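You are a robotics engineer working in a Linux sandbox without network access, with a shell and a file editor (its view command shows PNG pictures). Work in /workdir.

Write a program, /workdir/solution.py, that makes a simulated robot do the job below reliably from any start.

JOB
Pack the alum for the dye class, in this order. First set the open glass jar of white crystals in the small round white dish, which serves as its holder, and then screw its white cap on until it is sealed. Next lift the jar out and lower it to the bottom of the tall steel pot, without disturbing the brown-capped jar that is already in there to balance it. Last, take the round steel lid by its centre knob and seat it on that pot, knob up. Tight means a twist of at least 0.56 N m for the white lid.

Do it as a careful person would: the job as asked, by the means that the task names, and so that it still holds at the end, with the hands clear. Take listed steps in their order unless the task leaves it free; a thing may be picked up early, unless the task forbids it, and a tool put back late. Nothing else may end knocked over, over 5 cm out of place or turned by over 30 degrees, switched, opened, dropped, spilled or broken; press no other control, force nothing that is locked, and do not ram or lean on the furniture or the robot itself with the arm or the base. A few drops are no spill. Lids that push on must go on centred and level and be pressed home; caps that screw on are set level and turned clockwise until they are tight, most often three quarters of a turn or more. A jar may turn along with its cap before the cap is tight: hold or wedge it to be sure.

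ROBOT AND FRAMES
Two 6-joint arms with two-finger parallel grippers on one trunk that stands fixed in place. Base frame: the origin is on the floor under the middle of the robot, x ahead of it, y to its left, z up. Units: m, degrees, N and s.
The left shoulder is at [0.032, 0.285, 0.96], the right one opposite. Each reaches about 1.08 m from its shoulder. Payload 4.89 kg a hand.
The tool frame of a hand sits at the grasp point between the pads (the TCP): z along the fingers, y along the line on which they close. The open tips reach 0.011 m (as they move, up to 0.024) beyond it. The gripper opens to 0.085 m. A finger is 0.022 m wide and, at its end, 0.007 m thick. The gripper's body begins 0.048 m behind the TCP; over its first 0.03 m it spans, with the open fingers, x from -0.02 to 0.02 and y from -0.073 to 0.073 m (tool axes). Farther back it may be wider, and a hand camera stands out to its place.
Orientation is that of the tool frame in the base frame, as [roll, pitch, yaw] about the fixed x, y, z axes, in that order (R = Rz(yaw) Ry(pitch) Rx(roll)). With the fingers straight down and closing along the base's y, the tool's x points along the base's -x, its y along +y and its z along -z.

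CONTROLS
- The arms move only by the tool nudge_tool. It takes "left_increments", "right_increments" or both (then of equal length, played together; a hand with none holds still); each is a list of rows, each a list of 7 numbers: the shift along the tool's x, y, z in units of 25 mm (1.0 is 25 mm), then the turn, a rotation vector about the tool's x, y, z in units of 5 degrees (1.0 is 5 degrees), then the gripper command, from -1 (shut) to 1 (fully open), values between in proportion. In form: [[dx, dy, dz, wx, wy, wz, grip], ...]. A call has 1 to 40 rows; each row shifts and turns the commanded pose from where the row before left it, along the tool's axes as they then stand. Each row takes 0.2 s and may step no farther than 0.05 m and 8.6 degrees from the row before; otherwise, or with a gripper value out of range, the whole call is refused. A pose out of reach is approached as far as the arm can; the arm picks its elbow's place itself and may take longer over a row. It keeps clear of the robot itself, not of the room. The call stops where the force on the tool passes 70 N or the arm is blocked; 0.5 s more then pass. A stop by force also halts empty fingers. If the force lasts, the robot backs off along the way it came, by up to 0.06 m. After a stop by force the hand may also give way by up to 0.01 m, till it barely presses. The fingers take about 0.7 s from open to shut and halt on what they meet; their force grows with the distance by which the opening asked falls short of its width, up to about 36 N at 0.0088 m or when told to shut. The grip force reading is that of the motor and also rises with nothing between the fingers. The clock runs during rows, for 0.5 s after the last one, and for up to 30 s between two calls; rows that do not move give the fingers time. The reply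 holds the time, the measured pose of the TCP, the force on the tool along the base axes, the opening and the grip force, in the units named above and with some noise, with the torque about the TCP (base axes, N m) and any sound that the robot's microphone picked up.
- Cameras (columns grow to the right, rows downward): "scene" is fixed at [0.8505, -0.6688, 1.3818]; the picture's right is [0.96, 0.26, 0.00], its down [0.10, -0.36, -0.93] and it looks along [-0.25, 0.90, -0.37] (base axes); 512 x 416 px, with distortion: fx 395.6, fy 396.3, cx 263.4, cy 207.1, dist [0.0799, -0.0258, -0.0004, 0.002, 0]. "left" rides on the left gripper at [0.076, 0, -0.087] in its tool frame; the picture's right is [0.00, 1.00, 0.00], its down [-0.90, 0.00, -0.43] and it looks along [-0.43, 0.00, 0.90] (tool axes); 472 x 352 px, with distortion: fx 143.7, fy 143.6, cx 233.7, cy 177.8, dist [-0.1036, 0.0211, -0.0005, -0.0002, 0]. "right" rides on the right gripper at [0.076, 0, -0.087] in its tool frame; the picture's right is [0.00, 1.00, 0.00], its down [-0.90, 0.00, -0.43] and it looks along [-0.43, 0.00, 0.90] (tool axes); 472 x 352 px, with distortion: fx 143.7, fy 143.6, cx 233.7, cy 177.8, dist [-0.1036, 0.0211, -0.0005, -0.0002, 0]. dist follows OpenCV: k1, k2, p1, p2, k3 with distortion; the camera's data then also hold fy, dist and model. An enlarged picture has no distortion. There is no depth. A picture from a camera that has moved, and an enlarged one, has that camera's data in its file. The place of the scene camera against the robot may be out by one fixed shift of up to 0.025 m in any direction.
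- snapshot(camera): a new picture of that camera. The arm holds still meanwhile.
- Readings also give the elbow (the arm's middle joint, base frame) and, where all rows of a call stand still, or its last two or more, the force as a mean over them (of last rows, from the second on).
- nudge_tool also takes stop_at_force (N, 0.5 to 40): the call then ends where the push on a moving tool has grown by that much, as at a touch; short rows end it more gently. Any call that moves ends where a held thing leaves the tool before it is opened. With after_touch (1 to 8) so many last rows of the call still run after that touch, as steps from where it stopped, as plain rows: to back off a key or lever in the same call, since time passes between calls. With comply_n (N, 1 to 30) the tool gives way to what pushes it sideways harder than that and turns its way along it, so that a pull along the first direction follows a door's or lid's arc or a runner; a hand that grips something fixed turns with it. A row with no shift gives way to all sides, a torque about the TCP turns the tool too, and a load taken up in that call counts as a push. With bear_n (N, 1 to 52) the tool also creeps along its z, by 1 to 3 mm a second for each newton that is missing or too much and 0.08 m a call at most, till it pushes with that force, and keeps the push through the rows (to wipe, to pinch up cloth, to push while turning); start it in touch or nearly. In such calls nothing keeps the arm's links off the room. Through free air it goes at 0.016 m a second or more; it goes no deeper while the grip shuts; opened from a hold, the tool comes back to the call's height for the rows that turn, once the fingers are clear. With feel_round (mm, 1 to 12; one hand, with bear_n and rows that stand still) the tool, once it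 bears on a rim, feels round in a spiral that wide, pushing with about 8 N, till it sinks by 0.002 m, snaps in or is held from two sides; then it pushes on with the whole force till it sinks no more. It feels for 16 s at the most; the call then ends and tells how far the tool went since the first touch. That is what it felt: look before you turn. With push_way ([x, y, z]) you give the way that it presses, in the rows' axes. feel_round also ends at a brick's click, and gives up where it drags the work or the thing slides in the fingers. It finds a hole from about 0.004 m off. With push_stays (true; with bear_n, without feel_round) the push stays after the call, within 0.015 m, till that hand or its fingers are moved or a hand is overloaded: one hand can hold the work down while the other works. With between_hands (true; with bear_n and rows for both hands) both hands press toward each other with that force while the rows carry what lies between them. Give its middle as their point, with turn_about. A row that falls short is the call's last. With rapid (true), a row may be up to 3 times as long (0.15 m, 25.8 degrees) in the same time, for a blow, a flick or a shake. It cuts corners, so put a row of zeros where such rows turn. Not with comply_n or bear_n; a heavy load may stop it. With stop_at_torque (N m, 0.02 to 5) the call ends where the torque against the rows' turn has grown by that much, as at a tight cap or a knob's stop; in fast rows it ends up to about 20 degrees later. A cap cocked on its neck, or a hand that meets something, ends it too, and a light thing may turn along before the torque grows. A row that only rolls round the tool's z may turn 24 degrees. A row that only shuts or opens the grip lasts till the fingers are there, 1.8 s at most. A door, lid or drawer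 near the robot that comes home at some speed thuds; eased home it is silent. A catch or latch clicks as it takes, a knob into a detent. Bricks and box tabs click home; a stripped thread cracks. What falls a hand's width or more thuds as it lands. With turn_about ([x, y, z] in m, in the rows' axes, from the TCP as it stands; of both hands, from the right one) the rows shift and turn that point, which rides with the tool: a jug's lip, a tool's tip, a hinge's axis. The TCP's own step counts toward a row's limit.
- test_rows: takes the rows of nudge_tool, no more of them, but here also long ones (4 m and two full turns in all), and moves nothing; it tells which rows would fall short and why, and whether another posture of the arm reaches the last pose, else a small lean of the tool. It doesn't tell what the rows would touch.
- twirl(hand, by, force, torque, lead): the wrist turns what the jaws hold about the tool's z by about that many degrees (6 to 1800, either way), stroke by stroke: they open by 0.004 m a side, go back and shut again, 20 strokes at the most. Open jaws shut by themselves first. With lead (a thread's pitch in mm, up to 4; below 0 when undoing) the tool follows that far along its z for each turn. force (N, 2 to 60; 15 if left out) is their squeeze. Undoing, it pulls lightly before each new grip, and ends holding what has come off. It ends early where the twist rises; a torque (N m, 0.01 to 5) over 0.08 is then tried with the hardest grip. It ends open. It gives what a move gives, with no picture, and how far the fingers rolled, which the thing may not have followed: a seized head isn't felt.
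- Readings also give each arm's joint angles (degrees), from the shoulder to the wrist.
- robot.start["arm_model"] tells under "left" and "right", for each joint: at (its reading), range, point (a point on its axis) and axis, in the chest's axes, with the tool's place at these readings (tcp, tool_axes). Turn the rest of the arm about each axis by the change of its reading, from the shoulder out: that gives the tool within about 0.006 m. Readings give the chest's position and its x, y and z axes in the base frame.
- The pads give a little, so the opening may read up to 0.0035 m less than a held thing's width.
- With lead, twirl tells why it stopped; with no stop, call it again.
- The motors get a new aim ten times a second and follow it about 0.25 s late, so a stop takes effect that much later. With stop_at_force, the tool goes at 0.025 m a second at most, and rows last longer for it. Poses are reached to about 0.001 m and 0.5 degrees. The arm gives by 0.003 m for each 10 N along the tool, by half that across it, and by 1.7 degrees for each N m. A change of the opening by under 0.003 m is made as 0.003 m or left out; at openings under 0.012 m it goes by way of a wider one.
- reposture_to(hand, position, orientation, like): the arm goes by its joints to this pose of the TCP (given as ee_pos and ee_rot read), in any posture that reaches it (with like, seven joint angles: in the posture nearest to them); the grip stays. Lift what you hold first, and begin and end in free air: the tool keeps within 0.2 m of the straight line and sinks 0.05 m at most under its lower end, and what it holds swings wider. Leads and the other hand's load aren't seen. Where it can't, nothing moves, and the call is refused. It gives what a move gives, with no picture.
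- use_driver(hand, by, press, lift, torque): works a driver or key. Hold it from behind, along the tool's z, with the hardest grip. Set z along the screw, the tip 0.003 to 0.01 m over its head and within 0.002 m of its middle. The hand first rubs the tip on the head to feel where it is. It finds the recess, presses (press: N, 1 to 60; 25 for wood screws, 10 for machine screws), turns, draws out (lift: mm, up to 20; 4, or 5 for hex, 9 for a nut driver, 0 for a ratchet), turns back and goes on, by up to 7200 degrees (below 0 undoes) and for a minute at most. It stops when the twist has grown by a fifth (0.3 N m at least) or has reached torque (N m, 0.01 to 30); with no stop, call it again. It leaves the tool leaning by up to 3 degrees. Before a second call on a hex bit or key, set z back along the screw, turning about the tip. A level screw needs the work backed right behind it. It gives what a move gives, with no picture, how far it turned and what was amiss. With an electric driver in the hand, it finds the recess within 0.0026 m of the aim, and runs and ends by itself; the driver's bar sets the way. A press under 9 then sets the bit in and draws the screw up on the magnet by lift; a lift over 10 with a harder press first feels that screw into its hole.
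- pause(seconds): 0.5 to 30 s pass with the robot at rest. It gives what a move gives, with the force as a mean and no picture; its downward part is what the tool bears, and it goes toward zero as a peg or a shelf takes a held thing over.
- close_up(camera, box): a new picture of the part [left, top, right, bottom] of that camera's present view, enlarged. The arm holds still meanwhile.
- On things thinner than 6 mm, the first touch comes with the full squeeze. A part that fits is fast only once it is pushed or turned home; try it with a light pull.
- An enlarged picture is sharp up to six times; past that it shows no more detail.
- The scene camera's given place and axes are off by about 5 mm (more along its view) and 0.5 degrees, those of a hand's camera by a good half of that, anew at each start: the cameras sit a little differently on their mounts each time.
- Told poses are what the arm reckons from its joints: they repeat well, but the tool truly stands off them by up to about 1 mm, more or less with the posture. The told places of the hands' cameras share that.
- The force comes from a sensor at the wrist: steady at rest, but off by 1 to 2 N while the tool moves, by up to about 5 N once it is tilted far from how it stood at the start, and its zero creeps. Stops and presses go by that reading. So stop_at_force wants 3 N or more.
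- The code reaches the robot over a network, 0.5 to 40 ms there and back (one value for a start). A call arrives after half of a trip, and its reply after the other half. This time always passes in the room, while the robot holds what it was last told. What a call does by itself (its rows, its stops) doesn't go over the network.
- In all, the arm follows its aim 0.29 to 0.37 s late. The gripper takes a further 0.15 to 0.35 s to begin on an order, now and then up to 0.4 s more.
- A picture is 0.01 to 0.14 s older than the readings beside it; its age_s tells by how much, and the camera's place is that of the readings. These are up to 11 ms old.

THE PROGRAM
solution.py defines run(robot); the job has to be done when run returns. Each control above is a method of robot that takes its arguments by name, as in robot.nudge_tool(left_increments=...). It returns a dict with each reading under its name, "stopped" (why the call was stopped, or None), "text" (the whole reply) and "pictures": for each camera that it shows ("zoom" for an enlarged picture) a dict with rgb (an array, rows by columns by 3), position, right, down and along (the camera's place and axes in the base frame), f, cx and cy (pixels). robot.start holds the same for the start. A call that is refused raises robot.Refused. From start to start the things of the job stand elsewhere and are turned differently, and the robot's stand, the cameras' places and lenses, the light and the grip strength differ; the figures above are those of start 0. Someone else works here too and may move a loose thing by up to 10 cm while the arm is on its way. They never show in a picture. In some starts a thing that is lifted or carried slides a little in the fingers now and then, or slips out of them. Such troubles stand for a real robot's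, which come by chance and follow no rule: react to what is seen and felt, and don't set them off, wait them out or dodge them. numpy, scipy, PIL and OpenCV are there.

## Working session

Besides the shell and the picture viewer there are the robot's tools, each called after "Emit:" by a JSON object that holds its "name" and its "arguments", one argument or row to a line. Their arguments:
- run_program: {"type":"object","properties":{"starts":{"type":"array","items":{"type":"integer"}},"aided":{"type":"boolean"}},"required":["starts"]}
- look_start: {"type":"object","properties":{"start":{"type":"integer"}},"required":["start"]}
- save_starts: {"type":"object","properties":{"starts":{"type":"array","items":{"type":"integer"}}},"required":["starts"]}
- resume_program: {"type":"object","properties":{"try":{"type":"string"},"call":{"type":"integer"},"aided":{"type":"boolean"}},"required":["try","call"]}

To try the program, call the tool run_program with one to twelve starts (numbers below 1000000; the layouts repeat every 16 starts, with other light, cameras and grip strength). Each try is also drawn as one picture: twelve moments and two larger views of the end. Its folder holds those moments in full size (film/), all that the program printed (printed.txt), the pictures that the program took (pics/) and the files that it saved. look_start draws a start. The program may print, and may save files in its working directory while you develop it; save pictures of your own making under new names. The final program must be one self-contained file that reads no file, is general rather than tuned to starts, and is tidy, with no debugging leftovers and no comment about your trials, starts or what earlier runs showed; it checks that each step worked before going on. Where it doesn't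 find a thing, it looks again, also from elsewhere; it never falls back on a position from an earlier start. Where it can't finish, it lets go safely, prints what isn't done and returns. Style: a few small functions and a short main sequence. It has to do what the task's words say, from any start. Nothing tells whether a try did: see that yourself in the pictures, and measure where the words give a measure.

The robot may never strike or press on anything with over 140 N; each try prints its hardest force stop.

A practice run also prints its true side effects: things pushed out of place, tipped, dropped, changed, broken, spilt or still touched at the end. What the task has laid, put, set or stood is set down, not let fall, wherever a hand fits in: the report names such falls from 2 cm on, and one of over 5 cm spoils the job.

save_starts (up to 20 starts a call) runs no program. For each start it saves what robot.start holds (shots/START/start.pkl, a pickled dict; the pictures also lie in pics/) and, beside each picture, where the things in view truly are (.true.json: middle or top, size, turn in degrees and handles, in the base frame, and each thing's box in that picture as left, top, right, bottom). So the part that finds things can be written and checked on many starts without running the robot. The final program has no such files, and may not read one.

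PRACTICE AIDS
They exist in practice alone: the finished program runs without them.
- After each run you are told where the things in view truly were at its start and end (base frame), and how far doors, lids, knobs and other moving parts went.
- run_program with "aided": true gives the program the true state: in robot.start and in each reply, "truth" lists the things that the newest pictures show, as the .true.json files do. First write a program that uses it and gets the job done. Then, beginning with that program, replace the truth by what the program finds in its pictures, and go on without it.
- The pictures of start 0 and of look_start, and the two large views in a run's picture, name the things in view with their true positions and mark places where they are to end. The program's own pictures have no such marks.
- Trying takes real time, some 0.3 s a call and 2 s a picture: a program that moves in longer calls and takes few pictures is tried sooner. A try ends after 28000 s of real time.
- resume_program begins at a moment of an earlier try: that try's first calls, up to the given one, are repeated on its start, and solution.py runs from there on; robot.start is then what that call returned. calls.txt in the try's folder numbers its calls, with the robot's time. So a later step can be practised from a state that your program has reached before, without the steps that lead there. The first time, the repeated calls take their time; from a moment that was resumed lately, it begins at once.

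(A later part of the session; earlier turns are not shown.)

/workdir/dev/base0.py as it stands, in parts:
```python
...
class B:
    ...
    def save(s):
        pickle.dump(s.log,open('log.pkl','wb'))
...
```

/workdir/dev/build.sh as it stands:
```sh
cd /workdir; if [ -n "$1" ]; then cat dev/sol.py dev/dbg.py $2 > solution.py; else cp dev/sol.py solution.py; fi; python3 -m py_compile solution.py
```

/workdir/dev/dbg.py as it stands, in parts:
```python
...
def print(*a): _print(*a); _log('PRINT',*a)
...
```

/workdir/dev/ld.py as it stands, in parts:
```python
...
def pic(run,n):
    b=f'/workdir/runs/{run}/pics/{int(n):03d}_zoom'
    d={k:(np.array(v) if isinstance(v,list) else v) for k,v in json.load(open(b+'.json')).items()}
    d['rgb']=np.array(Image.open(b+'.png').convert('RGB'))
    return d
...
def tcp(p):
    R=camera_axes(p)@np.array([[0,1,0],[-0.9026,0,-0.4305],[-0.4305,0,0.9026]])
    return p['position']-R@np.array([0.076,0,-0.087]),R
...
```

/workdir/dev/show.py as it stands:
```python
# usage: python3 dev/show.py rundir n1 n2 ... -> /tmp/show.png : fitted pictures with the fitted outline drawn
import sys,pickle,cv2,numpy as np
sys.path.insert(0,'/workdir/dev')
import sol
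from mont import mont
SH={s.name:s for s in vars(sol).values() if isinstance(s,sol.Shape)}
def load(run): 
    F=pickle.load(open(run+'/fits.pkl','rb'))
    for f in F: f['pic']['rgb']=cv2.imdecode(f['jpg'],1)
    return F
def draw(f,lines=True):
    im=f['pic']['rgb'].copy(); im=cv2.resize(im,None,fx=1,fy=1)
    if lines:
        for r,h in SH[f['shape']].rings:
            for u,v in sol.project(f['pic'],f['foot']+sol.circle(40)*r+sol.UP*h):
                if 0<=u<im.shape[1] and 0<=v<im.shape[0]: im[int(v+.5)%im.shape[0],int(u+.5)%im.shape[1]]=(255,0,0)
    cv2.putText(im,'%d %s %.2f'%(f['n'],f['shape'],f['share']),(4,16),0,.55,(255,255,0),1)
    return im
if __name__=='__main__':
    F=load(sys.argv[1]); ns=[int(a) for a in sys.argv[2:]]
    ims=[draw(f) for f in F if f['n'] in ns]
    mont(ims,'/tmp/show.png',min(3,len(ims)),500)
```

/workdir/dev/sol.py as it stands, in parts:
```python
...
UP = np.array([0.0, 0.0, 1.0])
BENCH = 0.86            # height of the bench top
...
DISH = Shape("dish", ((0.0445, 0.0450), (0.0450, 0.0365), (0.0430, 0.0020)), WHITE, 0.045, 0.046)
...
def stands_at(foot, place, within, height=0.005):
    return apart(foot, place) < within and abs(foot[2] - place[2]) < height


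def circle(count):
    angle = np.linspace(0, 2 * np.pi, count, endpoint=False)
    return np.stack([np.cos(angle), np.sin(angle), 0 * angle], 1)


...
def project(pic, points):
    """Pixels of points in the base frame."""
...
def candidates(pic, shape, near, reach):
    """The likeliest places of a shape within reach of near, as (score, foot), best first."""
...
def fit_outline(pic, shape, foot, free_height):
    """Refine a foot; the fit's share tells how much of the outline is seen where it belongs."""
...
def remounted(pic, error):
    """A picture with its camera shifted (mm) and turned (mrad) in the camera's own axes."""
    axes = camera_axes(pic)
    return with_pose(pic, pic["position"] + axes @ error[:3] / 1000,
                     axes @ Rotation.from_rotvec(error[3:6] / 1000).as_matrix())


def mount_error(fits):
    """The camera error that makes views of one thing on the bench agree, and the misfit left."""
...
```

```bash
cd /workdir && cat dev/sol.py | sed -n 460,920p
```

```text
            options.append((merit, hand, ends[0][1], ends[1][1]))
        merit, *plan = max(options, key=lambda option: option[0])
        if merit == -np.inf:
            raise Setback(f"the {shape.name} is out of reach")
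        return plan

    def take(self, hand, shape, grip, attitude, back):
        """Close the fingers on a thing, watching on the way in that it is still there."""
        foot = self.places[shape]
        tcp = grip_point(foot, grip, attitude)
        self.failed.append((foot, attitude[0]))
        self.use(hand)
        hand.fingers(grip.opening)
        self.travel(hand, tcp - back * orientation(attitude)[:, 2], attitude)
        fit = hand.follow(shape, foot, 0.4)
        if not fit or apart(fit.foot, foot) > 0.006:
            raise Setback(f"the {shape.name} is no longer where it was")
        hand.move(tcp, step=0.006, stop_at_force=5)
        fit = hand.follow(shape, foot, 0.35)
        if not fit or apart(fit.foot, foot) > 0.006:
            raise Setback(f"the {shape.name} is not between the fingers")
        hand.fingers(0)
        fit = hand.follow(shape, fit.foot, reach=0.007) or fit
        hand.load = Load(shape, grip, (fit.foot - hand.position) @ hand.axes, [])
        check_grip(hand)
        self.failed.pop()


def holds(hand):
    return hand.load is not None and abs(hand.read("gripper_width") - hand.load.grip.width) < 0.007


def check_grip(hand):
    if not holds(hand):
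        raise Setback(f"the {hand.load.shape.name} is not in the fingers")


def load_foot(hand):
    return hand.position + hand.axes @ hand.load.offset


def check_load(hand):
    """Make sure that the hand still holds its load, and see how far that has slid down in the fingers."""
    check_grip(hand)
    shape, foot = hand.load.shape, load_foot(hand)
    fit = hand.follow(shape, foot - UP * 0.006, reach=0.007 if shape is LID else 0.003, depth=0.009)
    if fit:
        hand.load = hand.load._replace(offset=(np.array([*foot[:2], fit.foot[2]]) - hand.position) @ hand.axes)
    elif shape is LID:
        raise Setback("the steel lid has tipped in the fingers")


def carry(hand, foot, attitude=None, step=0.02, **options):
    """Bring the foot of the load to a place."""
    attitude = hand.attitude if attitude is None else attitude
    hand.load.trail.append((hand.position, hand.attitude))
    hand.move(foot - orientation(attitude) @ hand.load.offset, attitude, step, **options)
    check_load(hand)


def lift(hand, level):
    carry(hand, np.array([*load_foot(hand)[:2], level]), step=0.012)


def lower(hand, goal):
    """Lower the load until something bears it; return how far above the goal that is."""
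    carry(hand, np.array([*goal[:2], min(load_foot(hand)[2], goal[2] + 0.012)]), step=0.006,
          within=0.0006, stop_at_force=6)
    hand.glide(goal - UP * 0.008 - orientation(hand.attitude) @ hand.load.offset, step=0.002, stop_at_force=5)
    check_grip(hand)
    return load_foot(hand)[2] - goal[2]


def release(bench, hand):
    """Open the fingers and draw them up, clear of what they held."""
    load, hand.load = hand.load, None
    bench.places[load.shape] = hand.position + hand.axes @ load.offset
    hand.fingers(load.grip.opening)
    hand.move(hand.position + UP * (load.shape.height - load.grip.low + (0.035 if load.shape is LID else 0.012)),
              step=0.012, within=0.01)


def put_back(bench, hand):
    """Take the load back the way it came, and release it."""
    (origin, attitude), *trail = hand.load.trail
    for position, passed in reversed(trail):
        hand.glide(position + UP * 0.025, passed, step=0.012)
    hand.glide(origin - UP * 0.005, attitude, step=0.004, stop_at_force=5)
    release(bench, hand)


def landing_place(bench, hand):
    """Where a load that has left the fingers is likeliest to stand."""
    under, rise = {CAP: (JAR, CAP_SEATED), LID: (POT, LID_SEATED)}.get(hand.load.shape, (DISH, DISH_FLOOR))
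    foot = load_foot(hand)
    return np.array([*foot[:2], BENCH + (rise if apart(foot, bench.places[under]) < under.radius else 0)])


def let_go(bench):
    """After a setback: put back what is still held, and draw the hands clear."""
    for hand in (bench.left, bench.right):
        try:
            if holds(hand):
                put_back(bench, hand)
            elif hand.load:
                bench.places[hand.load.shape] = landing_place(bench, hand)
            hand.load = None
            if hand.opening == 0:
                hand.fingers(0.07)
            if hand.position[2] < 1.0:
                hand.move(hand.position - 0.06 * hand.axes[:, 2], step=0.015, within=0.03)
        except (Setback, hand.robot.Refused) as setback:
            print(f"While letting go: {setback}")


# ---------------------------------------------------------------- the steps

def calibrate_cameras(bench):
    """See the dish from several sides, to learn how each hand camera sits on its mount."""
    bench.know(bench.right, POT)
    for hand in (bench.left, bench.right):
        if hand.camera_error is not None:
            continue
        dish = bench.find(hand, DISH)
        fits = [fit for distance, roll in ((0.24, 0), (0.14, 120), (0.14, 0), (0.14, -120))
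                if bench.aim(hand, dish + UP * DISH.height, distance, roll) and (fit := hand.measure(DISH, dish))]
        if len(fits) < 3:
            raise Setback("the dish was not seen from all sides")
        error, misfit = mount_error(fits)
        if misfit > 0.6:
            raise Setback("the views of the dish disagree")
        hand.camera_error = error


def set_jar_in_dish(bench):
    hand = bench.right
    jar = bench.find(hand, JAR)
    if not stands_at(jar, bench.places[DISH] + UP * DISH_FLOOR, 0.008):
        dish = bench.find(hand, DISH)
        bench.know(hand, CAP)
        level = dish[2] + DISH.height + 0.016
        hand, pick, place = bench.plan_carry(JAR, JAR_BODY, dish + UP * DISH_FLOOR, level,
                                             (bench.right, bench.left), (0, 10, 20), (0,), (JAR,))
        bench.take(hand, JAR, JAR_BODY, pick, 0.07)
        lift(hand, level)
        carry(hand, np.array([*dish[:2], level]), place)
        fit = hand.measure(DISH, dish, share=0.35, free_height=False)
        if not fit:
            raise Setback("the dish is no longer where it was")
        bench.places[DISH] = fit.foot
        carry(hand, np.array([*fit.foot[:2], level]), within=0.001)
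        if lower(hand, fit.foot + UP * DISH_FLOOR) > 0.005:
            raise Setback("the jar did not go down into the dish")
        release(bench, hand)
        if not stands_at(bench.find(hand, JAR), fit.foot + UP * DISH_FLOOR, 0.008):
            raise Setback("the jar does not stand in the dish")


def cap_is_on(bench, hand):
    """Whether the cap lies over the neck of the jar, as low as its thread lets it."""
    cap = bench.find(hand, CAP)
    fit = cap[2] > BENCH + 0.05 and bench.busy.measure(CLOSED_JAR, cap - UP * CAP_SEATED)
    if not fit or abs(fit.foot[2] - bench.places[JAR][2]) > 0.006:
        return False
    bench.places[CLOSED_JAR] = np.array([*fit.foot[:2], bench.places.pop(JAR)[2]])
    del bench.places[CAP]
    return True


def set_cap_on_jar(bench):
    if cap_is_on(bench, bench.right):
        return
    if bench.places[CAP][2] < BENCH + 0.05:
        bench.find(bench.right, JAR)
    jar = bench.places[JAR]
    level = jar[2] + JAR.height + 0.06
    hand, pick, place = bench.plan_carry(CAP, CAP_RIM, jar + UP * CAP_SEATED, level,
                                         (bench.right, bench.left), (0, 10, 20), (0,), (CAP,))
    bench.take(hand, CAP, CAP_RIM, pick, 0.05)
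    lift(hand, level - 0.04)
    carry(hand, np.array([*jar[:2], level]), place)
    fit = hand.measure(JAR, jar, score=0.2, share=0.35, free_height=False)
    if not fit:
        raise Setback("the jar is no longer where it was")
    bench.places[JAR] = fit.foot
    seat = fit.foot + UP * CAP_SEATED
    if lower(hand, seat) > 0.003:       # on the rim: feel round until it sinks
        hand.send([np.zeros(6)] * 3, bear_n=8, feel_round=4, push_way=[*map(float, -UP @ hand.axes)])
        if load_foot(hand)[2] - seat[2] > 0.003:
            raise Setback("the cap did not go down over the neck")
    release(bench, hand)
    if not cap_is_on(bench, hand):
        raise Setback("the cap does not sit on the neck")


def plan_screwing(bench, jar):
    """The turning hand and the heading that both hands share."""
    options = []
    for turner, heading in product((bench.right, bench.left), range(-50, 51, 5)):
        holder, strokes = bench.other(turner), [(heading + s, 0, 0) for s in (-STROKE, 0, STROKE)]
        tcp, waist = grip_point(jar + UP * CAP_SEATED, CAP_RIM, strokes[0]), (heading, 67, 0)
        hold = grip_point(jar, JAR_WAIST, waist)
        if turner.reaches(tcp + UP * 0.025, strokes[1]) and holder.reaches(hold, waist):
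            points = [tcp + hand_points(0.07) @ orientation(a).T for a in strokes]
            room = bench.clearance(np.vstack(points + [hold + hand_points(0.085) @ orientation(waist).T]),
                                   (CLOSED_JAR, DISH))
            options.append((min(room, 0.02) - 2e-4 * abs(heading - holder.bearing(jar))
                            + 0.01 * (turner is bench.right), turner, heading))
    if not options:
        raise Setback("the jar is out of reach")
    return max(options, key=lambda option: option[0])[1:]


def turn_stroke(hand, cap, heading):
    """Grip the cap and turn it clockwise through one stroke at most; return the twist reached."""
    attitude = (heading + STROKE, 0, 0)
    hand.move(grip_point(cap, CAP_RIM, attitude), attitude, step=0.01, within=0.0008)
    zero = hand.read("wrist_torque")[2]
    hand.fingers(0)
    if abs(hand.read("gripper_width") - CAP_RIM.width) > 0.005:
        raise Setback("the fingers did not close on the cap")
    snug = hand.send([(0, 0, 0, 0, 0, 0.8)] * (STROKE // 2), bear_n=6, stop_at_torque=0.3)
    twist = 0.0
    while snug and twist < TWIST and facing(hand) > heading - STROKE:
        hand.send([(0, 0, 0, 0, 0, 0.2)] * 2)
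        twist = max(twist, hand.read("wrist_torque")[2] - zero)
    hand.attitude = np.array([facing(hand), 0, 0])
    hand.fingers(0.068)
    return twist


def facing(hand):
    """The heading of a hand that points straight down."""
    return np.degrees(np.arctan2(-hand.axes[1, 0], -hand.axes[0, 0]))


def screw_cap_tight(bench):
    jar = np.array([*bench.find(bench.busy, CLOSED_JAR)[:2], bench.places[DISH][2] + DISH_FLOOR])
    turner, heading = plan_screwing(bench, jar)
    holder, waist, middle = bench.other(turner), (heading, 67, 0), (heading, 0, 0)
    bench.use(turner)
    turner.fingers(CAP_RIM.opening)
    bench.travel(turner, grip_point(jar + UP * CAP_SEATED, CAP_RIM, middle) + UP * 0.025, middle)
    hold = grip_point(jar, JAR_WAIST, waist)
    outside = hold - 0.12 * orientation(waist)[:, 2]
    holder.fingers(FULL_OPENING)
    holder.move(outside - 0.05 * orientation(waist)[:, 2] + UP * 0.05, waist)
    holder.move(outside)
    try:
        fit = turner.follow(CLOSED_JAR, jar)
        if not fit or apart(fit.foot, jar) > 0.004:
            raise Setback("the jar is no longer where it was")
        holder.move(hold, step=0.006, within=0.001, stop_at_force=8)
        holder.fingers(0)
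        fit = turner.follow(CLOSED_JAR, jar)
        if not fit or abs(holder.read("gripper_width") - JAR_WAIST.width) > 0.006:
            raise Setback("the jar is not held")
        cap, twists = np.array([*fit.foot[:2], jar[2] + CAP_SEATED]), []
        while len(twists) < 12 and max(twists, default=0) < TWIST and sum(t > TWIST_NEEDED for t in twists) < 2:
            twists.append(turn_stroke(turner, cap, heading))
    finally:
        turner.fingers(CAP_RIM.opening)
        holder.fingers(FULL_OPENING)
        holder.glide(outside, step=0.012)
        turner.glide(turner.position + UP * 0.02, step=0.01)
        holder.glide(outside - 0.05 * orientation(waist)[:, 2] + UP * 0.05)
        bench.park(holder)
    if max(twists) < TWIST_NEEDED + 0.05:
        raise Setback("the cap did not get tight")
    if not stands_at(bench.find(turner, CLOSED_JAR), jar, 0.010, 0.008):
        raise Setback("the closed jar does not stand in the dish")
    print(f"The cap is sealed with a twist of {max(twists):.2f} N m.")


def plan_into_pot(bench):
    """A hand, its attitudes at the dish and in the pot, and the free spot on the pot's floor."""
    pot, jar = bench.places[POT], bench.places[CLOSED_JAR]
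    spots = np.array([pot + (x, y, POT_FLOOR) for x, y in product(np.arange(-0.06, 0.061, 0.0075), repeat=2)])
    room = np.minimum(POT.radius - 0.005 - apart(spots, pot),
                      apart(spots, bench.places[BROWN_JAR]) - BROWN_JAR.radius - 0.003) - JAR.radius
    spots, room = spots[room > 0.005], room[room > 0.005]
    options = []
    for hand, tilt, roll in product((bench.left, bench.right), range(25, 51, 5), (-180, 180)):
        merit, pick = bench.best_heading(hand, jar, JAR_TOP, tilt, roll, 0.21, (CLOSED_JAR,))
        for swing in range(-70, 71, 10) if merit > 0 else ():
            attitude = (hand.bearing(pot) + swing, tilt, roll)
            tcp = grip_point(spots, JAR_TOP, attitude)
            able = hand.reaches(tcp, attitude) & hand.reaches(tcp + UP * 0.125, attitude)
            if able.any() and hand.reaches(grip_point(pot_mouth(bench, hand), JAR_TOP, attitude), attitude):
                points = tcp[able, None] + hand_points(JAR_TOP.opening) @ orientation(attitude).T
                last, first, forearm = hand.wrist(tcp[able], attitude)
                arm = np.hstack([np.linspace(last, first, 5, axis=1), np.linspace(first, forearm, 7, axis=1)])
                gaps = np.min([room[able], bench.clearance(points, (CLOSED_JAR,)),
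                               bench.clearance(arm, (CLOSED_JAR,)) - WRIST_RADIUS], axis=0)
                options.append((gaps.max() - 1e-4 * tilt - 2e-5 * abs(swing), hand, pick, attitude,
                                spots[able][gaps.argmax()]))
    if not options:
        raise Setback("no free spot in the pot is within reach")
    return max(options, key=lambda option: option[0])[1:]


def pot_mouth(bench, hand):
    """Where the jar's foot goes before it is lowered: over the pot, on the side of this arm."""
    pot = bench.places[POT]
    return pot + 0.04 * (hand.shoulder - pot) * (1, 1, 0) / apart(hand.shoulder, pot) + UP * (POT.height + 0.022)


def righting_poses(under_cap, way):
    """For a jar that leans along way: grip its cap, ease its foot off the rim, turn it, set it down."""
    heading = (np.degrees(np.arctan2(way[1], way[0])) + 90) % 180 - 90
    askew, upright = ((heading, np.copysign(12, way[0]) * side, 0) for side in (-1, 1))
    foot = under_cap - 0.05 * way + UP * 0.021
    offset = (foot - under_cap - UP * CLOSED_JAR.height) @ orientation(askew)
    return [(foot + ahead * way + rise * UP - orientation(attitude) @ offset, attitude) for ahead, rise, attitude
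            in ((0, 0, askew), (0.010, 0.010, askew), (0.016, -0.008, upright), (0.016, -0.025, upright))]


def right_leaning_jar(bench):
    """If the jar has fallen askew into the dish, take it by the cap and turn it upright."""
    floor = bench.places[DISH] + UP * DISH_FLOOR
    bench.aim(bench.busy, floor + UP * CLOSED_JAR.height, 0.17)
    score, under_cap = candidates(bench.busy.look(CLOSED_JAR, floor, 0.06), CLOSED_JAR, floor, 0.06)[0]
    if score < 0.25 or apart(under_cap, floor) < 0.025:
        return
    poses = righting_poses(under_cap, (under_cap - floor) / apart(under_cap, floor))
    for hand in (bench.busy, bench.other(bench.busy)):
        if all(bench.has_room(hand, *pose, 0.008, (CLOSED_JAR, DISH)) for pose in poses):
            bench.use(hand)
            hand.fingers(FULL_OPENING)
            bench.travel(hand, poses[0][0] + UP * 0.06, poses[0][1])
            hand.move(*poses[0], step=0.006, stop_at_force=5)
            hand.fingers(0)
            for pose in poses[1:]:
                hand.glide(*pose, step=0.004, stop_at_force=8)
            hand.fingers(FULL_OPENING)
            hand.move(hand.position + UP * 0.05, step=0.012, within=0.01)
            raise Setback("the jar was leaning in the dish")


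def jar_is_in_pot(bench, hand):
    floor = bench.places[POT] + UP * POT_FLOOR
    return stands_at(bench.find(hand, CLOSED_JAR), floor, POT.radius - JAR.radius, 0.012)


def lower_jar_into_pot(bench):
    right_leaning_jar(bench)
    pot = bench.find(bench.busy, POT)
    bench.find(bench.busy, BROWN_JAR, pot)
    if jar_is_in_pot(bench, bench.busy):
        return
    hand, pick, place, spot = plan_into_pot(bench)
    mouth = pot_mouth(bench, hand)
    bench.take(hand, CLOSED_JAR, JAR_TOP, pick, 0.06)
    lift(hand, mouth[2])
    carry(hand, mouth, place)
    if not hand.measure(POT, pot, share=0.25, reach=0.008, free_height=False):
        raise Setback("the pot is no longer where it was")
    carry(hand, spot + UP * 0.122, step=0.006, stop_at_force=6)
    if lower(hand, spot) > 0.006:
        raise Setback("the jar did not reach the bottom of the pot")
    release(bench, hand)
    hand.move(hand.position + UP * 0.095, step=0.012, within=0.01)
    if not jar_is_in_pot(bench, hand):
        raise Setback("the jar does not stand on the bottom of the pot")


def carry_lid_over_pot(hand, pot, level, attitude):
    """Rise clear of the pot's handles, and come in from the front: spouts reach out behind the pot."""
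    lift(hand, BENCH + 0.07)
    foot = pot + (load_foot(hand) - pot) * max(1, 0.31 / apart(load_foot(hand), pot))
    carry(hand, np.array([min(foot[0], pot[0] - 0.02), foot[1], BENCH + 0.07]), step=0.01)
    lift(hand, level)
    carry(hand, np.array([pot[0] - 0.01, pot[1], level]), attitude)
    carry(hand, pot + (-0.006, 0, LID_SEATED + 0.013), step=0.006, stop_at_force=6)


def lid_is_seated(bench, hand):
    return stands_at(bench.find(hand, LID), bench.places[POT] + UP * LID_SEATED, 0.004, 0.0035)


def seat_lid(bench):
    if lid_is_seated(bench, bench.left):
        return
    on_pot = bench.places[LID][2] > BENCH + 0.1
    pot = bench.places[POT] if on_pot else bench.find(bench.left, POT)
    seat, level = pot + UP * LID_SEATED, pot[2] + POT.height + 0.035
    hand, pick, place = bench.plan_carry(LID, KNOB, seat, level, (bench.left, bench.right),
                                         (35, 40, 45, 50, 55), (-180, 180), (LID,))
    bench.take(hand, LID, KNOB, pick, 0.07)
    if on_pot:
        lift(hand, seat[2] + 0.016)
    else:
        carry_lid_over_pot(hand, pot, level, place)
    lower(hand, seat - (0.0015, 0, 0))      # a little short of the spouts: the lid's taper centres it
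    release(bench, hand)
    if not lid_is_seated(bench, hand):
        raise Setback("the lid is not seated")


STEPS = (("finding the things", calibrate_cameras),
         ("setting the jar in the dish", set_jar_in_dish),
         ("setting the cap on the jar", set_cap_on_jar),
         ("screwing the cap tight", screw_cap_tight),
         ("lowering the jar into the pot", lower_jar_into_pot),
         ("seating the lid on the pot", seat_lid))


def attempt(bench, name, step):
    """Do a step, beginning afresh after each setback; tell whether it was done."""
    for _ in range(10):
        try:
            step(bench)
            return True
        except (Setback, bench.left.robot.Refused) as setback:
            print(f"Setback in {name}: {setback}")
            let_go(bench)
    return False


def run(robot):
    bench = Bench(robot)
    for done, (name, step) in enumerate(STEPS):
        if not attempt(bench, name, step):
            print("Not done: " + ", ".join(name for name, _ in STEPS[done:]))
            break
    else:
        print("The alum is packed.")
    for hand in (bench.left, bench.right):
        attempt(bench, "drawing back", lambda b: b.park(hand))
```

```bash
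cd /workdir && cat dev/ld.py && ls dev && ls -d */
```

```text
import sys,json,numpy as np
sys.path.insert(0,'/workdir/dev')
from PIL import Image
import sol
from sol import *
def pic(run,n):
    b=f'/workdir/runs/{run}/pics/{int(n):03d}_zoom'
    d={k:(np.array(v) if isinstance(v,list) else v) for k,v in json.load(open(b+'.json')).items()}
    d['rgb']=np.array(Image.open(b+'.png').convert('RGB'))
    return d
def fits(p,shape,near,reach=0.016,free=True,sunk=0):
    found = sorted((c for drop in np.arange(0, sunk + 0.001, 0.003) for c in candidates(p, shape, near - UP * drop, reach)), key=lambda c: -c[0])[:5]
    return [(s,f,fit_outline(p,shape,f,free)) for s,f in found]
def rep(p,shape,near,**k):
    for s,f,fit in fits(p,shape,near,**k):
        print('   score %.2f cand %s -> %s share %.2f'%(s,np.round((f-near)*1000,1),np.round((fit.foot-near)*1000,1),fit.share))
def tcp(p):
    R=camera_axes(p)@np.array([[0,1,0],[-0.9026,0,-0.4305],[-0.4305,0,0.9026]])
    return p['position']-R@np.array([0.076,0,-0.087]),R
np.set_printoptions(precision=4,suppress=True,linewidth=200)
base0.py
build.sh
dbg.py
e1.py
e2.py
e3.py
e4.py
e5.py
e6.py
e7.py
e8.py
e9.py
fa.py
fault.py
fault2.py
fault3.py
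kin.py
ld.py
lg.sh
m1.py
m2.py
mont.py
p1.py
pl.py
pl2.py
pl3.py
plan.py
plan2.py
sheet.py
show.py
sol.py
sol_v1.py
sol_v2.py
sol_v3.py
sol_v4.py
sol_v5.py
sol_v6.py
sp.py
sp2.py
spout.py
st.py
tr.py
v.py
vis.py
__pycache__/
dev/
pics/
runs/
shots/
start0/
```

```bash
cd /workdir && cat dev/e9.py; ls runs | tail -40; ls runs/025_start1028 runs/025_start1028/pics | head -40; head -40 runs/025_start1028/calls.txt | cut -c1-200
```

```text
import sys,glob,numpy as np,pickle,collections
sys.path.insert(0,'/workdir/dev')
import show
from sol import *
np.set_printoptions(precision=1,suppress=True,floatmode='fixed',linewidth=200)
def meas(pic,shape,near,drops):
    found=sorted((c for d in drops for c in candidates(pic,shape,near-UP*d,.016)),key=lambda c:-c[0])
    fits=[fit_outline(pic,shape,foot,True) for s,foot in found[:5] if s>max(.2,.6*found[0][0])]
    return max((f for f in fits if f.share>=.5 and abs(f.foot[2]-near[2])<.025),key=lambda f:f.share,default=None)
G=collections.defaultdict(list)
for run in ('015_start10','017_start13','015_start6','015_start15','015_start2','013_start5'):
    seen=set()
    for f in show.load('/workdir/runs/'+run):
        t=f['truth']; p=f['pic']; sh=show.SH[f['shape']]._replace(mix=None)
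        if f['n'] in seen or not t or f['mix'] or not f['free'] or sh.name=='pot': continue
        seen.add(f['n'])
        if np.linalg.norm(f['near']+UP*sh.rings[0][1]-p['position'])>(.19 if sh.radius>.1 else .135): continue
        if sh.radius>.1 and (t['tilt']>=1 and f['share']<.7):
            print(run,f['n'],t['tilt'],[(lambda r: r and ((r.foot-f['near'])*1000,round(float(r.share),2)))(meas(p,sh,f['near'],d)) for d in (np.arange(0,.016,.003),)]); continue
        pass
        for up in (0,.0015,.0045,.0075,.0135):
            for drops in (np.arange(0,.016,.003),):
                r=meas(p,sh,f['foot']+UP*up,drops); G[sh.name].append(-1 if r is None else np.linalg.norm(r.foot-f['foot'])*1000)
for k in sorted(G):
    a=np.array(G[k]); print(k,len(a),'none',(a<0).sum(),'wrong',(a>2).sum(),'max %.1f'%a.max())
021_start13
021_start14
021_start35
021_start36
021_start39
021_start5
022_start1008
022_start1009
022_start1010
022_start1011
022_start1012
022_start1013
022_start1014
022_start1015
023_start1016
023_start1017
023_start1018
023_start1019
023_start1020
023_start1021
023_start1022
023_start1023
023_start1024
023_start1025
023_start1026
023_start1027
024_start1020
024_start1024
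025_start1028
025_start1029
025_start1030
025_start1031
025_start1032
025_start1033
025_start1034
025_start1035
025_start1036
025_start1037
025_start1038
025_start1039
runs/025_start1028:
calls.txt
film
film.png
pics
printed.txt
solution.py

runs/025_start1028/pics:
000_left.json
000_left.png
000_right.json
000_right.png
000_scene.json
000_scene.png
004_zoom.json
004_zoom.png
005_zoom.json
005_zoom.png
007_zoom.json
007_zoom.png
008_zoom.json
008_zoom.png
012_zoom.json
012_zoom.png
015_zoom.json
015_zoom.png
020_zoom.json
020_zoom.png
025_zoom.json
025_zoom.png
028_zoom.json
028_zoom.png
029_zoom.json
029_zoom.png
030_zoom.json
030_zoom.png
031_zoom.json
031_zoom.png
034_zoom.json
1 3.2 s nudge_tool
2 7.2 s nudge_tool
3 7.3 s close_up
4 7.4 s close_up
5 9.6 s nudge_tool
6 9.7 s close_up
7 9.8 s close_up
8 14.0 s nudge_tool
9 18.4 s nudge_tool
10 18.5 s close_up
11 25.5 s nudge_tool
12 25.5 s close_up
13 26.9 s nudge_tool
14 34.0 s nudge_tool
15 35.4 s nudge_tool
16 35.4 s close_up
17 36.9 s nudge_tool
18 43.9 s nudge_tool
19 45.3 s nudge_tool
20 45.3 s close_up
21 52.3 s nudge_tool
22 52.4 s close_up
23 52.5 s close_up
24 52.5 s close_up
25 52.6 s close_up
26 59.6 s nudge_tool
27 59.7 s close_up
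28 59.7 s close_up
29 66.2 s nudge_tool
30 72.6 s nudge_tool
31 72.6 s close_up
32 72.7 s close_up
33 72.7 s close_up
34 74.0 s nudge_tool
35 80.8 s nudge_tool
36 85.0 s nudge_tool
37 85.1 s close_up
38 85.2 s close_up
39 89.4 s nudge_tool
40 93.8 s nudge_tool
```

```bash
cd /workdir && cat > /tmp/c1.py <<'EOF'
import sys,glob,os,time
sys.path.insert(0,'/workdir/dev')
from ld import *
def meas(p,near,top):
    found = sorted((c for rise in np.arange(-.015,.016,.003) for c in candidates(p,DISH,near+UP*rise,.024)),key=lambda c:-c[0])[:top]
    fs=[fit_outline(p,DISH,f,True) for s,f in found if s>max(.25,.6*found[0][0])]
    return max((f for f in fs if f.share>=.6 and stands_at(f.foot,near,.024,.025)),key=lambda f:f.share,default=None)
for run in ('025_start1028','025_start1034'):
    ids=sorted(int(os.path.basename(f)[:3]) for f in glob.glob(f'/workdir/runs/{run}/pics/*_zoom.png'))
    for n in ids[2:9]:
        p=pic(run,n)
        t,R=tcp(p)
        # where the hand points at height of dish top
        s=(BENCH+DISH.height-t[2])/R[2,2]
        near=t+s*R[:,2]; near[2]=BENCH
        out=[]
        for top in (5,8,11):
            t0=time.time(); f=meas(p,near,top)
            out.append((np.round((f.foot-near)*1000,1),round(f.share,2),round(time.time()-t0,2)) if f else None)
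        print(run,n,round(s,2),out)
EOF
python3 /tmp/c1.py
```

```text
025_start1028 7 0.3 [None, None, None]
025_start1028 8 0.3 [None, None, None]
025_start1028 12 0.24 [(array([-3. ,  2.3,  9.9]), np.float64(1.0), 0.21), (array([-3. ,  2.3,  9.9]), np.float64(1.0), 0.21), (array([-3. ,  2.3,  9.9]), np.float64(1.0), 0.2)]
025_start1028 15 0.14 [(array([ 6.5, -3. , 10.1]), np.float64(0.86), 0.23), (array([ 6.5, -3. , 10.1]), np.float64(0.86), 0.23), (array([ 6.5, -3. , 10.1]), np.float64(0.86), 0.22)]
025_start1028 20 0.14 [(array([-2.4,  2.9, 10. ]), np.float64(1.0), 0.18), (array([-2.4,  2.9, 10. ]), np.float64(1.0), 0.18), (array([-2.4,  2.9, 10. ]), np.float64(1.0), 0.17)]
025_start1028 25 0.14 [(array([-0.6, -6.2,  5.8]), np.float64(0.72), 0.27), (array([-0.6, -6.2,  5.8]), np.float64(0.72), 0.27), (array([-0.6, -6.2,  5.8]), np.float64(0.72), 0.27)]
025_start1028 28 0.17 [(array([-3.2,  2. ,  9.9]), np.float64(1.0), 0.13), (array([-3.2,  2. ,  9.9]), np.float64(1.0), 0.13), (array([-3.2,  2. ,  9.9]), np.float64(1.0), 0.14)]
025_start1034 7 0.3 [None, None, None]
025_start1034 8 0.3 [None, None, None]
025_start1034 12 0.24 [(array([-2.3,  0.5,  9.6]), np.float64(0.98), 0.17), (array([-2.3,  0.5,  9.6]), np.float64(0.98), 0.17), (array([-2.3,  0.5,  9.6]), np.float64(0.98), 0.14)]
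025_start1034 15 0.14 [(array([ 2. , -3.4,  9. ]), np.float64(0.91), 0.13), (array([ 2. , -3.4,  9. ]), np.float64(0.91), 0.13), (array([ 2. , -3.4,  9. ]), np.float64(0.91), 0.13)]
025_start1034 18 0.14 [(array([-2.1,  0.6,  8.9]), np.float64(0.92), 0.12), (array([-2.1,  0.6,  8.9]), np.float64(0.92), 0.12), (array([-2.1,  0.6,  8.9]), np.float64(0.92), 0.12)]
025_start1034 21 0.14 [(array([-3.4, -5.3,  9. ]), np.float64(0.95), 0.12), (array([-3.4, -5.3,  9. ]), np.float64(0.95), 0.12), (array([-3.4, -5.3,  9. ]), np.float64(0.95), 0.12)]
025_start1034 24 0.17 [(array([-2.3,  0.2,  8.9]), np.float64(0.98), 0.12), (array([-2.3,  0.2,  8.9]), np.float64(0.98), 0.12), (array([-2.3,  0.2,  8.9]), np.float64(0.98), 0.12)]
```

```bash
cd /workdir && cat >> /tmp/c1.py <<'EOF'
run='025_start1028'
F=[]
for n in (12,15,20,25):
    p=pic(run,n); t,R=tcp(p); s=(BENCH+DISH.height-t[2])/R[2,2]; near=t+s*R[:,2]; near[2]=BENCH
    F.append(meas(p,near,5))
print(mount_error(F)); print(mount_error(F[:3]))
err=mount_error(F[:3])[0]
p=F[3].pic
rep(remounted(p,err),DISH,near)
for z in (0.008,0.010,0.012):
    f=fit_outline(p,DISH,np.array([*F[3].foot[:2],BENCH+z]),True); print(z,(f.foot-near)*1000,f.share)
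im=np.ascontiguousarray(p['rgb'].copy())
for r,h in DISH.rings:
    for q in project(p,F[3].foot+UP*h+r*circle(90)): cv2.circle(im,tuple(int(v) for v in q),1,(255,0,0),-1)
Image.fromarray(im).save('/tmp/show.png'); print(im.shape)
EOF
python3 /tmp/c1.py | tail -12
```

```text
025_start1034 18 0.14 [(array([-2.1,  0.6,  8.9]), np.float64(0.92), 0.13), (array([-2.1,  0.6,  8.9]), np.float64(0.92), 0.13), (array([-2.1,  0.6,  8.9]), np.float64(0.92), 0.13)]
025_start1034 21 0.14 [(array([-3.4, -5.3,  9. ]), np.float64(0.95), 0.13), (array([-3.4, -5.3,  9. ]), np.float64(0.95), 0.13), (array([-3.4, -5.3,  9. ]), np.float64(0.95), 0.13)]
025_start1034 24 0.17 [(array([-2.3,  0.2,  8.9]), np.float64(0.98), 0.13), (array([-2.3,  0.2,  8.9]), np.float64(0.98), 0.13), (array([-2.3,  0.2,  8.9]), np.float64(0.98), 0.12)]
(array([-3.2267, -1.3069,  9.7461, -5.4612,  0.6335,  0.7933]), np.float64(0.43329794734902416))
(array([-2.6726, -1.2023, 10.8294, -5.3126, -1.0051, -0.0495]), np.float64(0.15804766579844085))
   score 0.73 cand [ 0.  -2.4  0. ] -> [ 0.3 -1.6 -1.4] share 0.70
   score -1.00 cand [-64.8 -64.8   0. ] -> [-66.4 -61.  -12.4] share 0.20
   score -1.00 cand [-64.8 -64.8   0. ] -> [-66.4 -61.  -12.4] share 0.20
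0.008 [-0.6508 -6.2148  5.8317] 0.7333333333333333
0.01 [-0.6553 -6.2077  5.8209] 0.7333333333333333
0.012 [ 0.3561 -7.1341  8.2703] 0.7
(351, 472, 3)
```

View /tmp/show.png

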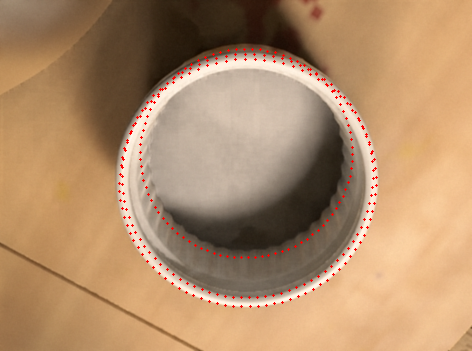

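```bash
cd /workdir && sh dev/build.sh && cp dev/sol.py dev/sol_v7.py && cmp solution.py dev/sol_v7.py && echo ok
```

```text
ok
```

Emit:
{"name": "run_program", "arguments": {
  "starts": [1028,1034]
}}

```text
start 1028: the program ran to its end; ended at 446 s after 231 calls; force stops 0; side effects: none; picture: runs/026_start1028/film.png
truly, at the start (base frame, m): alum jar middle [0.742, -0.079, 0.909], turned -43.0 degrees; weighing dish top [0.75, 0.061, 0.868], turned -156.0 degrees; mordant pot middle [0.937, 0.02, 0.956], turned -91.0 degrees; stock pot lid middle [0.736, 0.437, 0.89], turned -3.0 degrees
truly, at the end (base frame, m): alum jar middle [0.945, -0.017, 0.914], turned -52.0 degrees; weighing dish top [0.75, 0.061, 0.868], turned -156.0 degrees; mordant pot middle [0.937, 0.02, 0.956], turned -91.0 degrees; stock pot lid middle [0.937, 0.02, 1.074], turned -29.0 degrees
truly, parts that move: woad dye bottle pump slides from 0 (shut) to 13 (open) mm: -0 at the start, -0 to -0 on the way, -0 at the end; weld dye bottle pump slides from 0 (shut) to 13 (open) mm: -0 at the start, -0 to -0 on the way, -0 at the end; dye bench second drawer slides from 0 (shut) to 340 (open) mm: 0 at the start, 0 to 0 on the way, 0 at the end; dye bench third drawer slides from 0 (shut) to 340 (open) mm: 0 at the start, 0 to 0 on the way, 0 at the end; madder dye bottle pump slides from 0 (shut) to 13 (open) mm: -0 at the start, -0 to -0 on the way, -0 at the end; right hot plate heat dial turns from 210 (shut) to 0 (open) degrees: 210 at the start, 210 to 210 on the way, 210 at the end; dye bench first drawer slides from 0 (shut) to 340 (open) mm: 0 at the start, 0 to 0 on the way, 0 at the end; kitchen scale tare button slides from 0 (shut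) to 2 (open) mm: -0 at the start, -0 to -0 on the way, -0 at the end
The cap is sealed with a twist of 0.81 N m.
Setback in seating the lid on the pot: the steel lid is no longer where it was
The alum is packed.

start 1034: the program ran to its end; ended at 620 s after 299 calls; force stops 0; side effects: none; picture: runs/026_start1034/film.png
truly, at the start (base frame, m): alum jar middle [0.624, -0.074, 0.909], turned -110.0 degrees; weighing dish top [0.618, 0.045, 0.868], turned -154.0 degrees; mordant pot middle [0.887, 0.02, 0.956], turned -91.0 degrees; stock pot lid middle [0.818, 0.418, 0.89], turned -176.0 degrees
truly, at the end (base frame, m): alum jar middle [0.911, -0.017, 0.914], turned -133.0 degrees; weighing dish top [0.614, 0.043, 0.868], turned -158.0 degrees; mordant pot middle [0.887, 0.02, 0.956], turned -91.0 degrees; stock pot lid middle [0.886, 0.02, 1.074], turned 157.0 degrees; sponge middle [0.7, -0.61, 0.876]; kitchen scale middle [0.77, -0.35, 0.869], turned -90.0 degrees
truly, parts that move: woad dye bottle pump slides from 0 (shut) to 13 (open) mm: -0 at the start, -0 to -0 on the way, -0 at the end; dye bench second drawer slides from 0 (shut) to 340 (open) mm: 0 at the start, 0 to 0 on the way, 0 at the end; dye bench third drawer slides from 0 (shut) to 340 (open) mm: 0 at the start, 0 to 0 on the way, 0 at the end; weld dye bottle pump slides from 0 (shut) to 13 (open) mm: -0 at the start, -0 to -0 on the way, -0 at the end; small spray bottle trigger turns from 0 (shut) to 20 (open) degrees: -0 at the start, -0 to -0 on the way, -0 at the end; madder dye bottle pump slides from 0 (shut) to 13 (open) mm: -0 at the start, -0 to -0 on the way, -0 at the end; right hot plate heat dial turns from 210 (shut) to 0 (open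) degrees: 210 at the start, 210 to 210 on the way, 210 at the end; dye bench first drawer slides from 0 (shut) to 340 (open) mm: 0 at the start, 0 to 0 on the way, 0 at the end
Setback in setting the jar in the dish: the right hand was stopped: stopped in row 9 (right hand): the force on the tool changed by as much as was asked; the commanded pose now lies on the row's line, as far along as the tool got
The cap is sealed with a twist of 0.83 N m.
Setback in lowering the jar into the pot: the left hand was stopped: stopped in row 19 (left hand): the held thing left the tool; the commanded pose is now the measured one
Setback in lowering the jar into the pot: the pot is no longer where it was
Setback in seating the lid on the pot: the steel lid is no longer where it was
The alum is packed.
```

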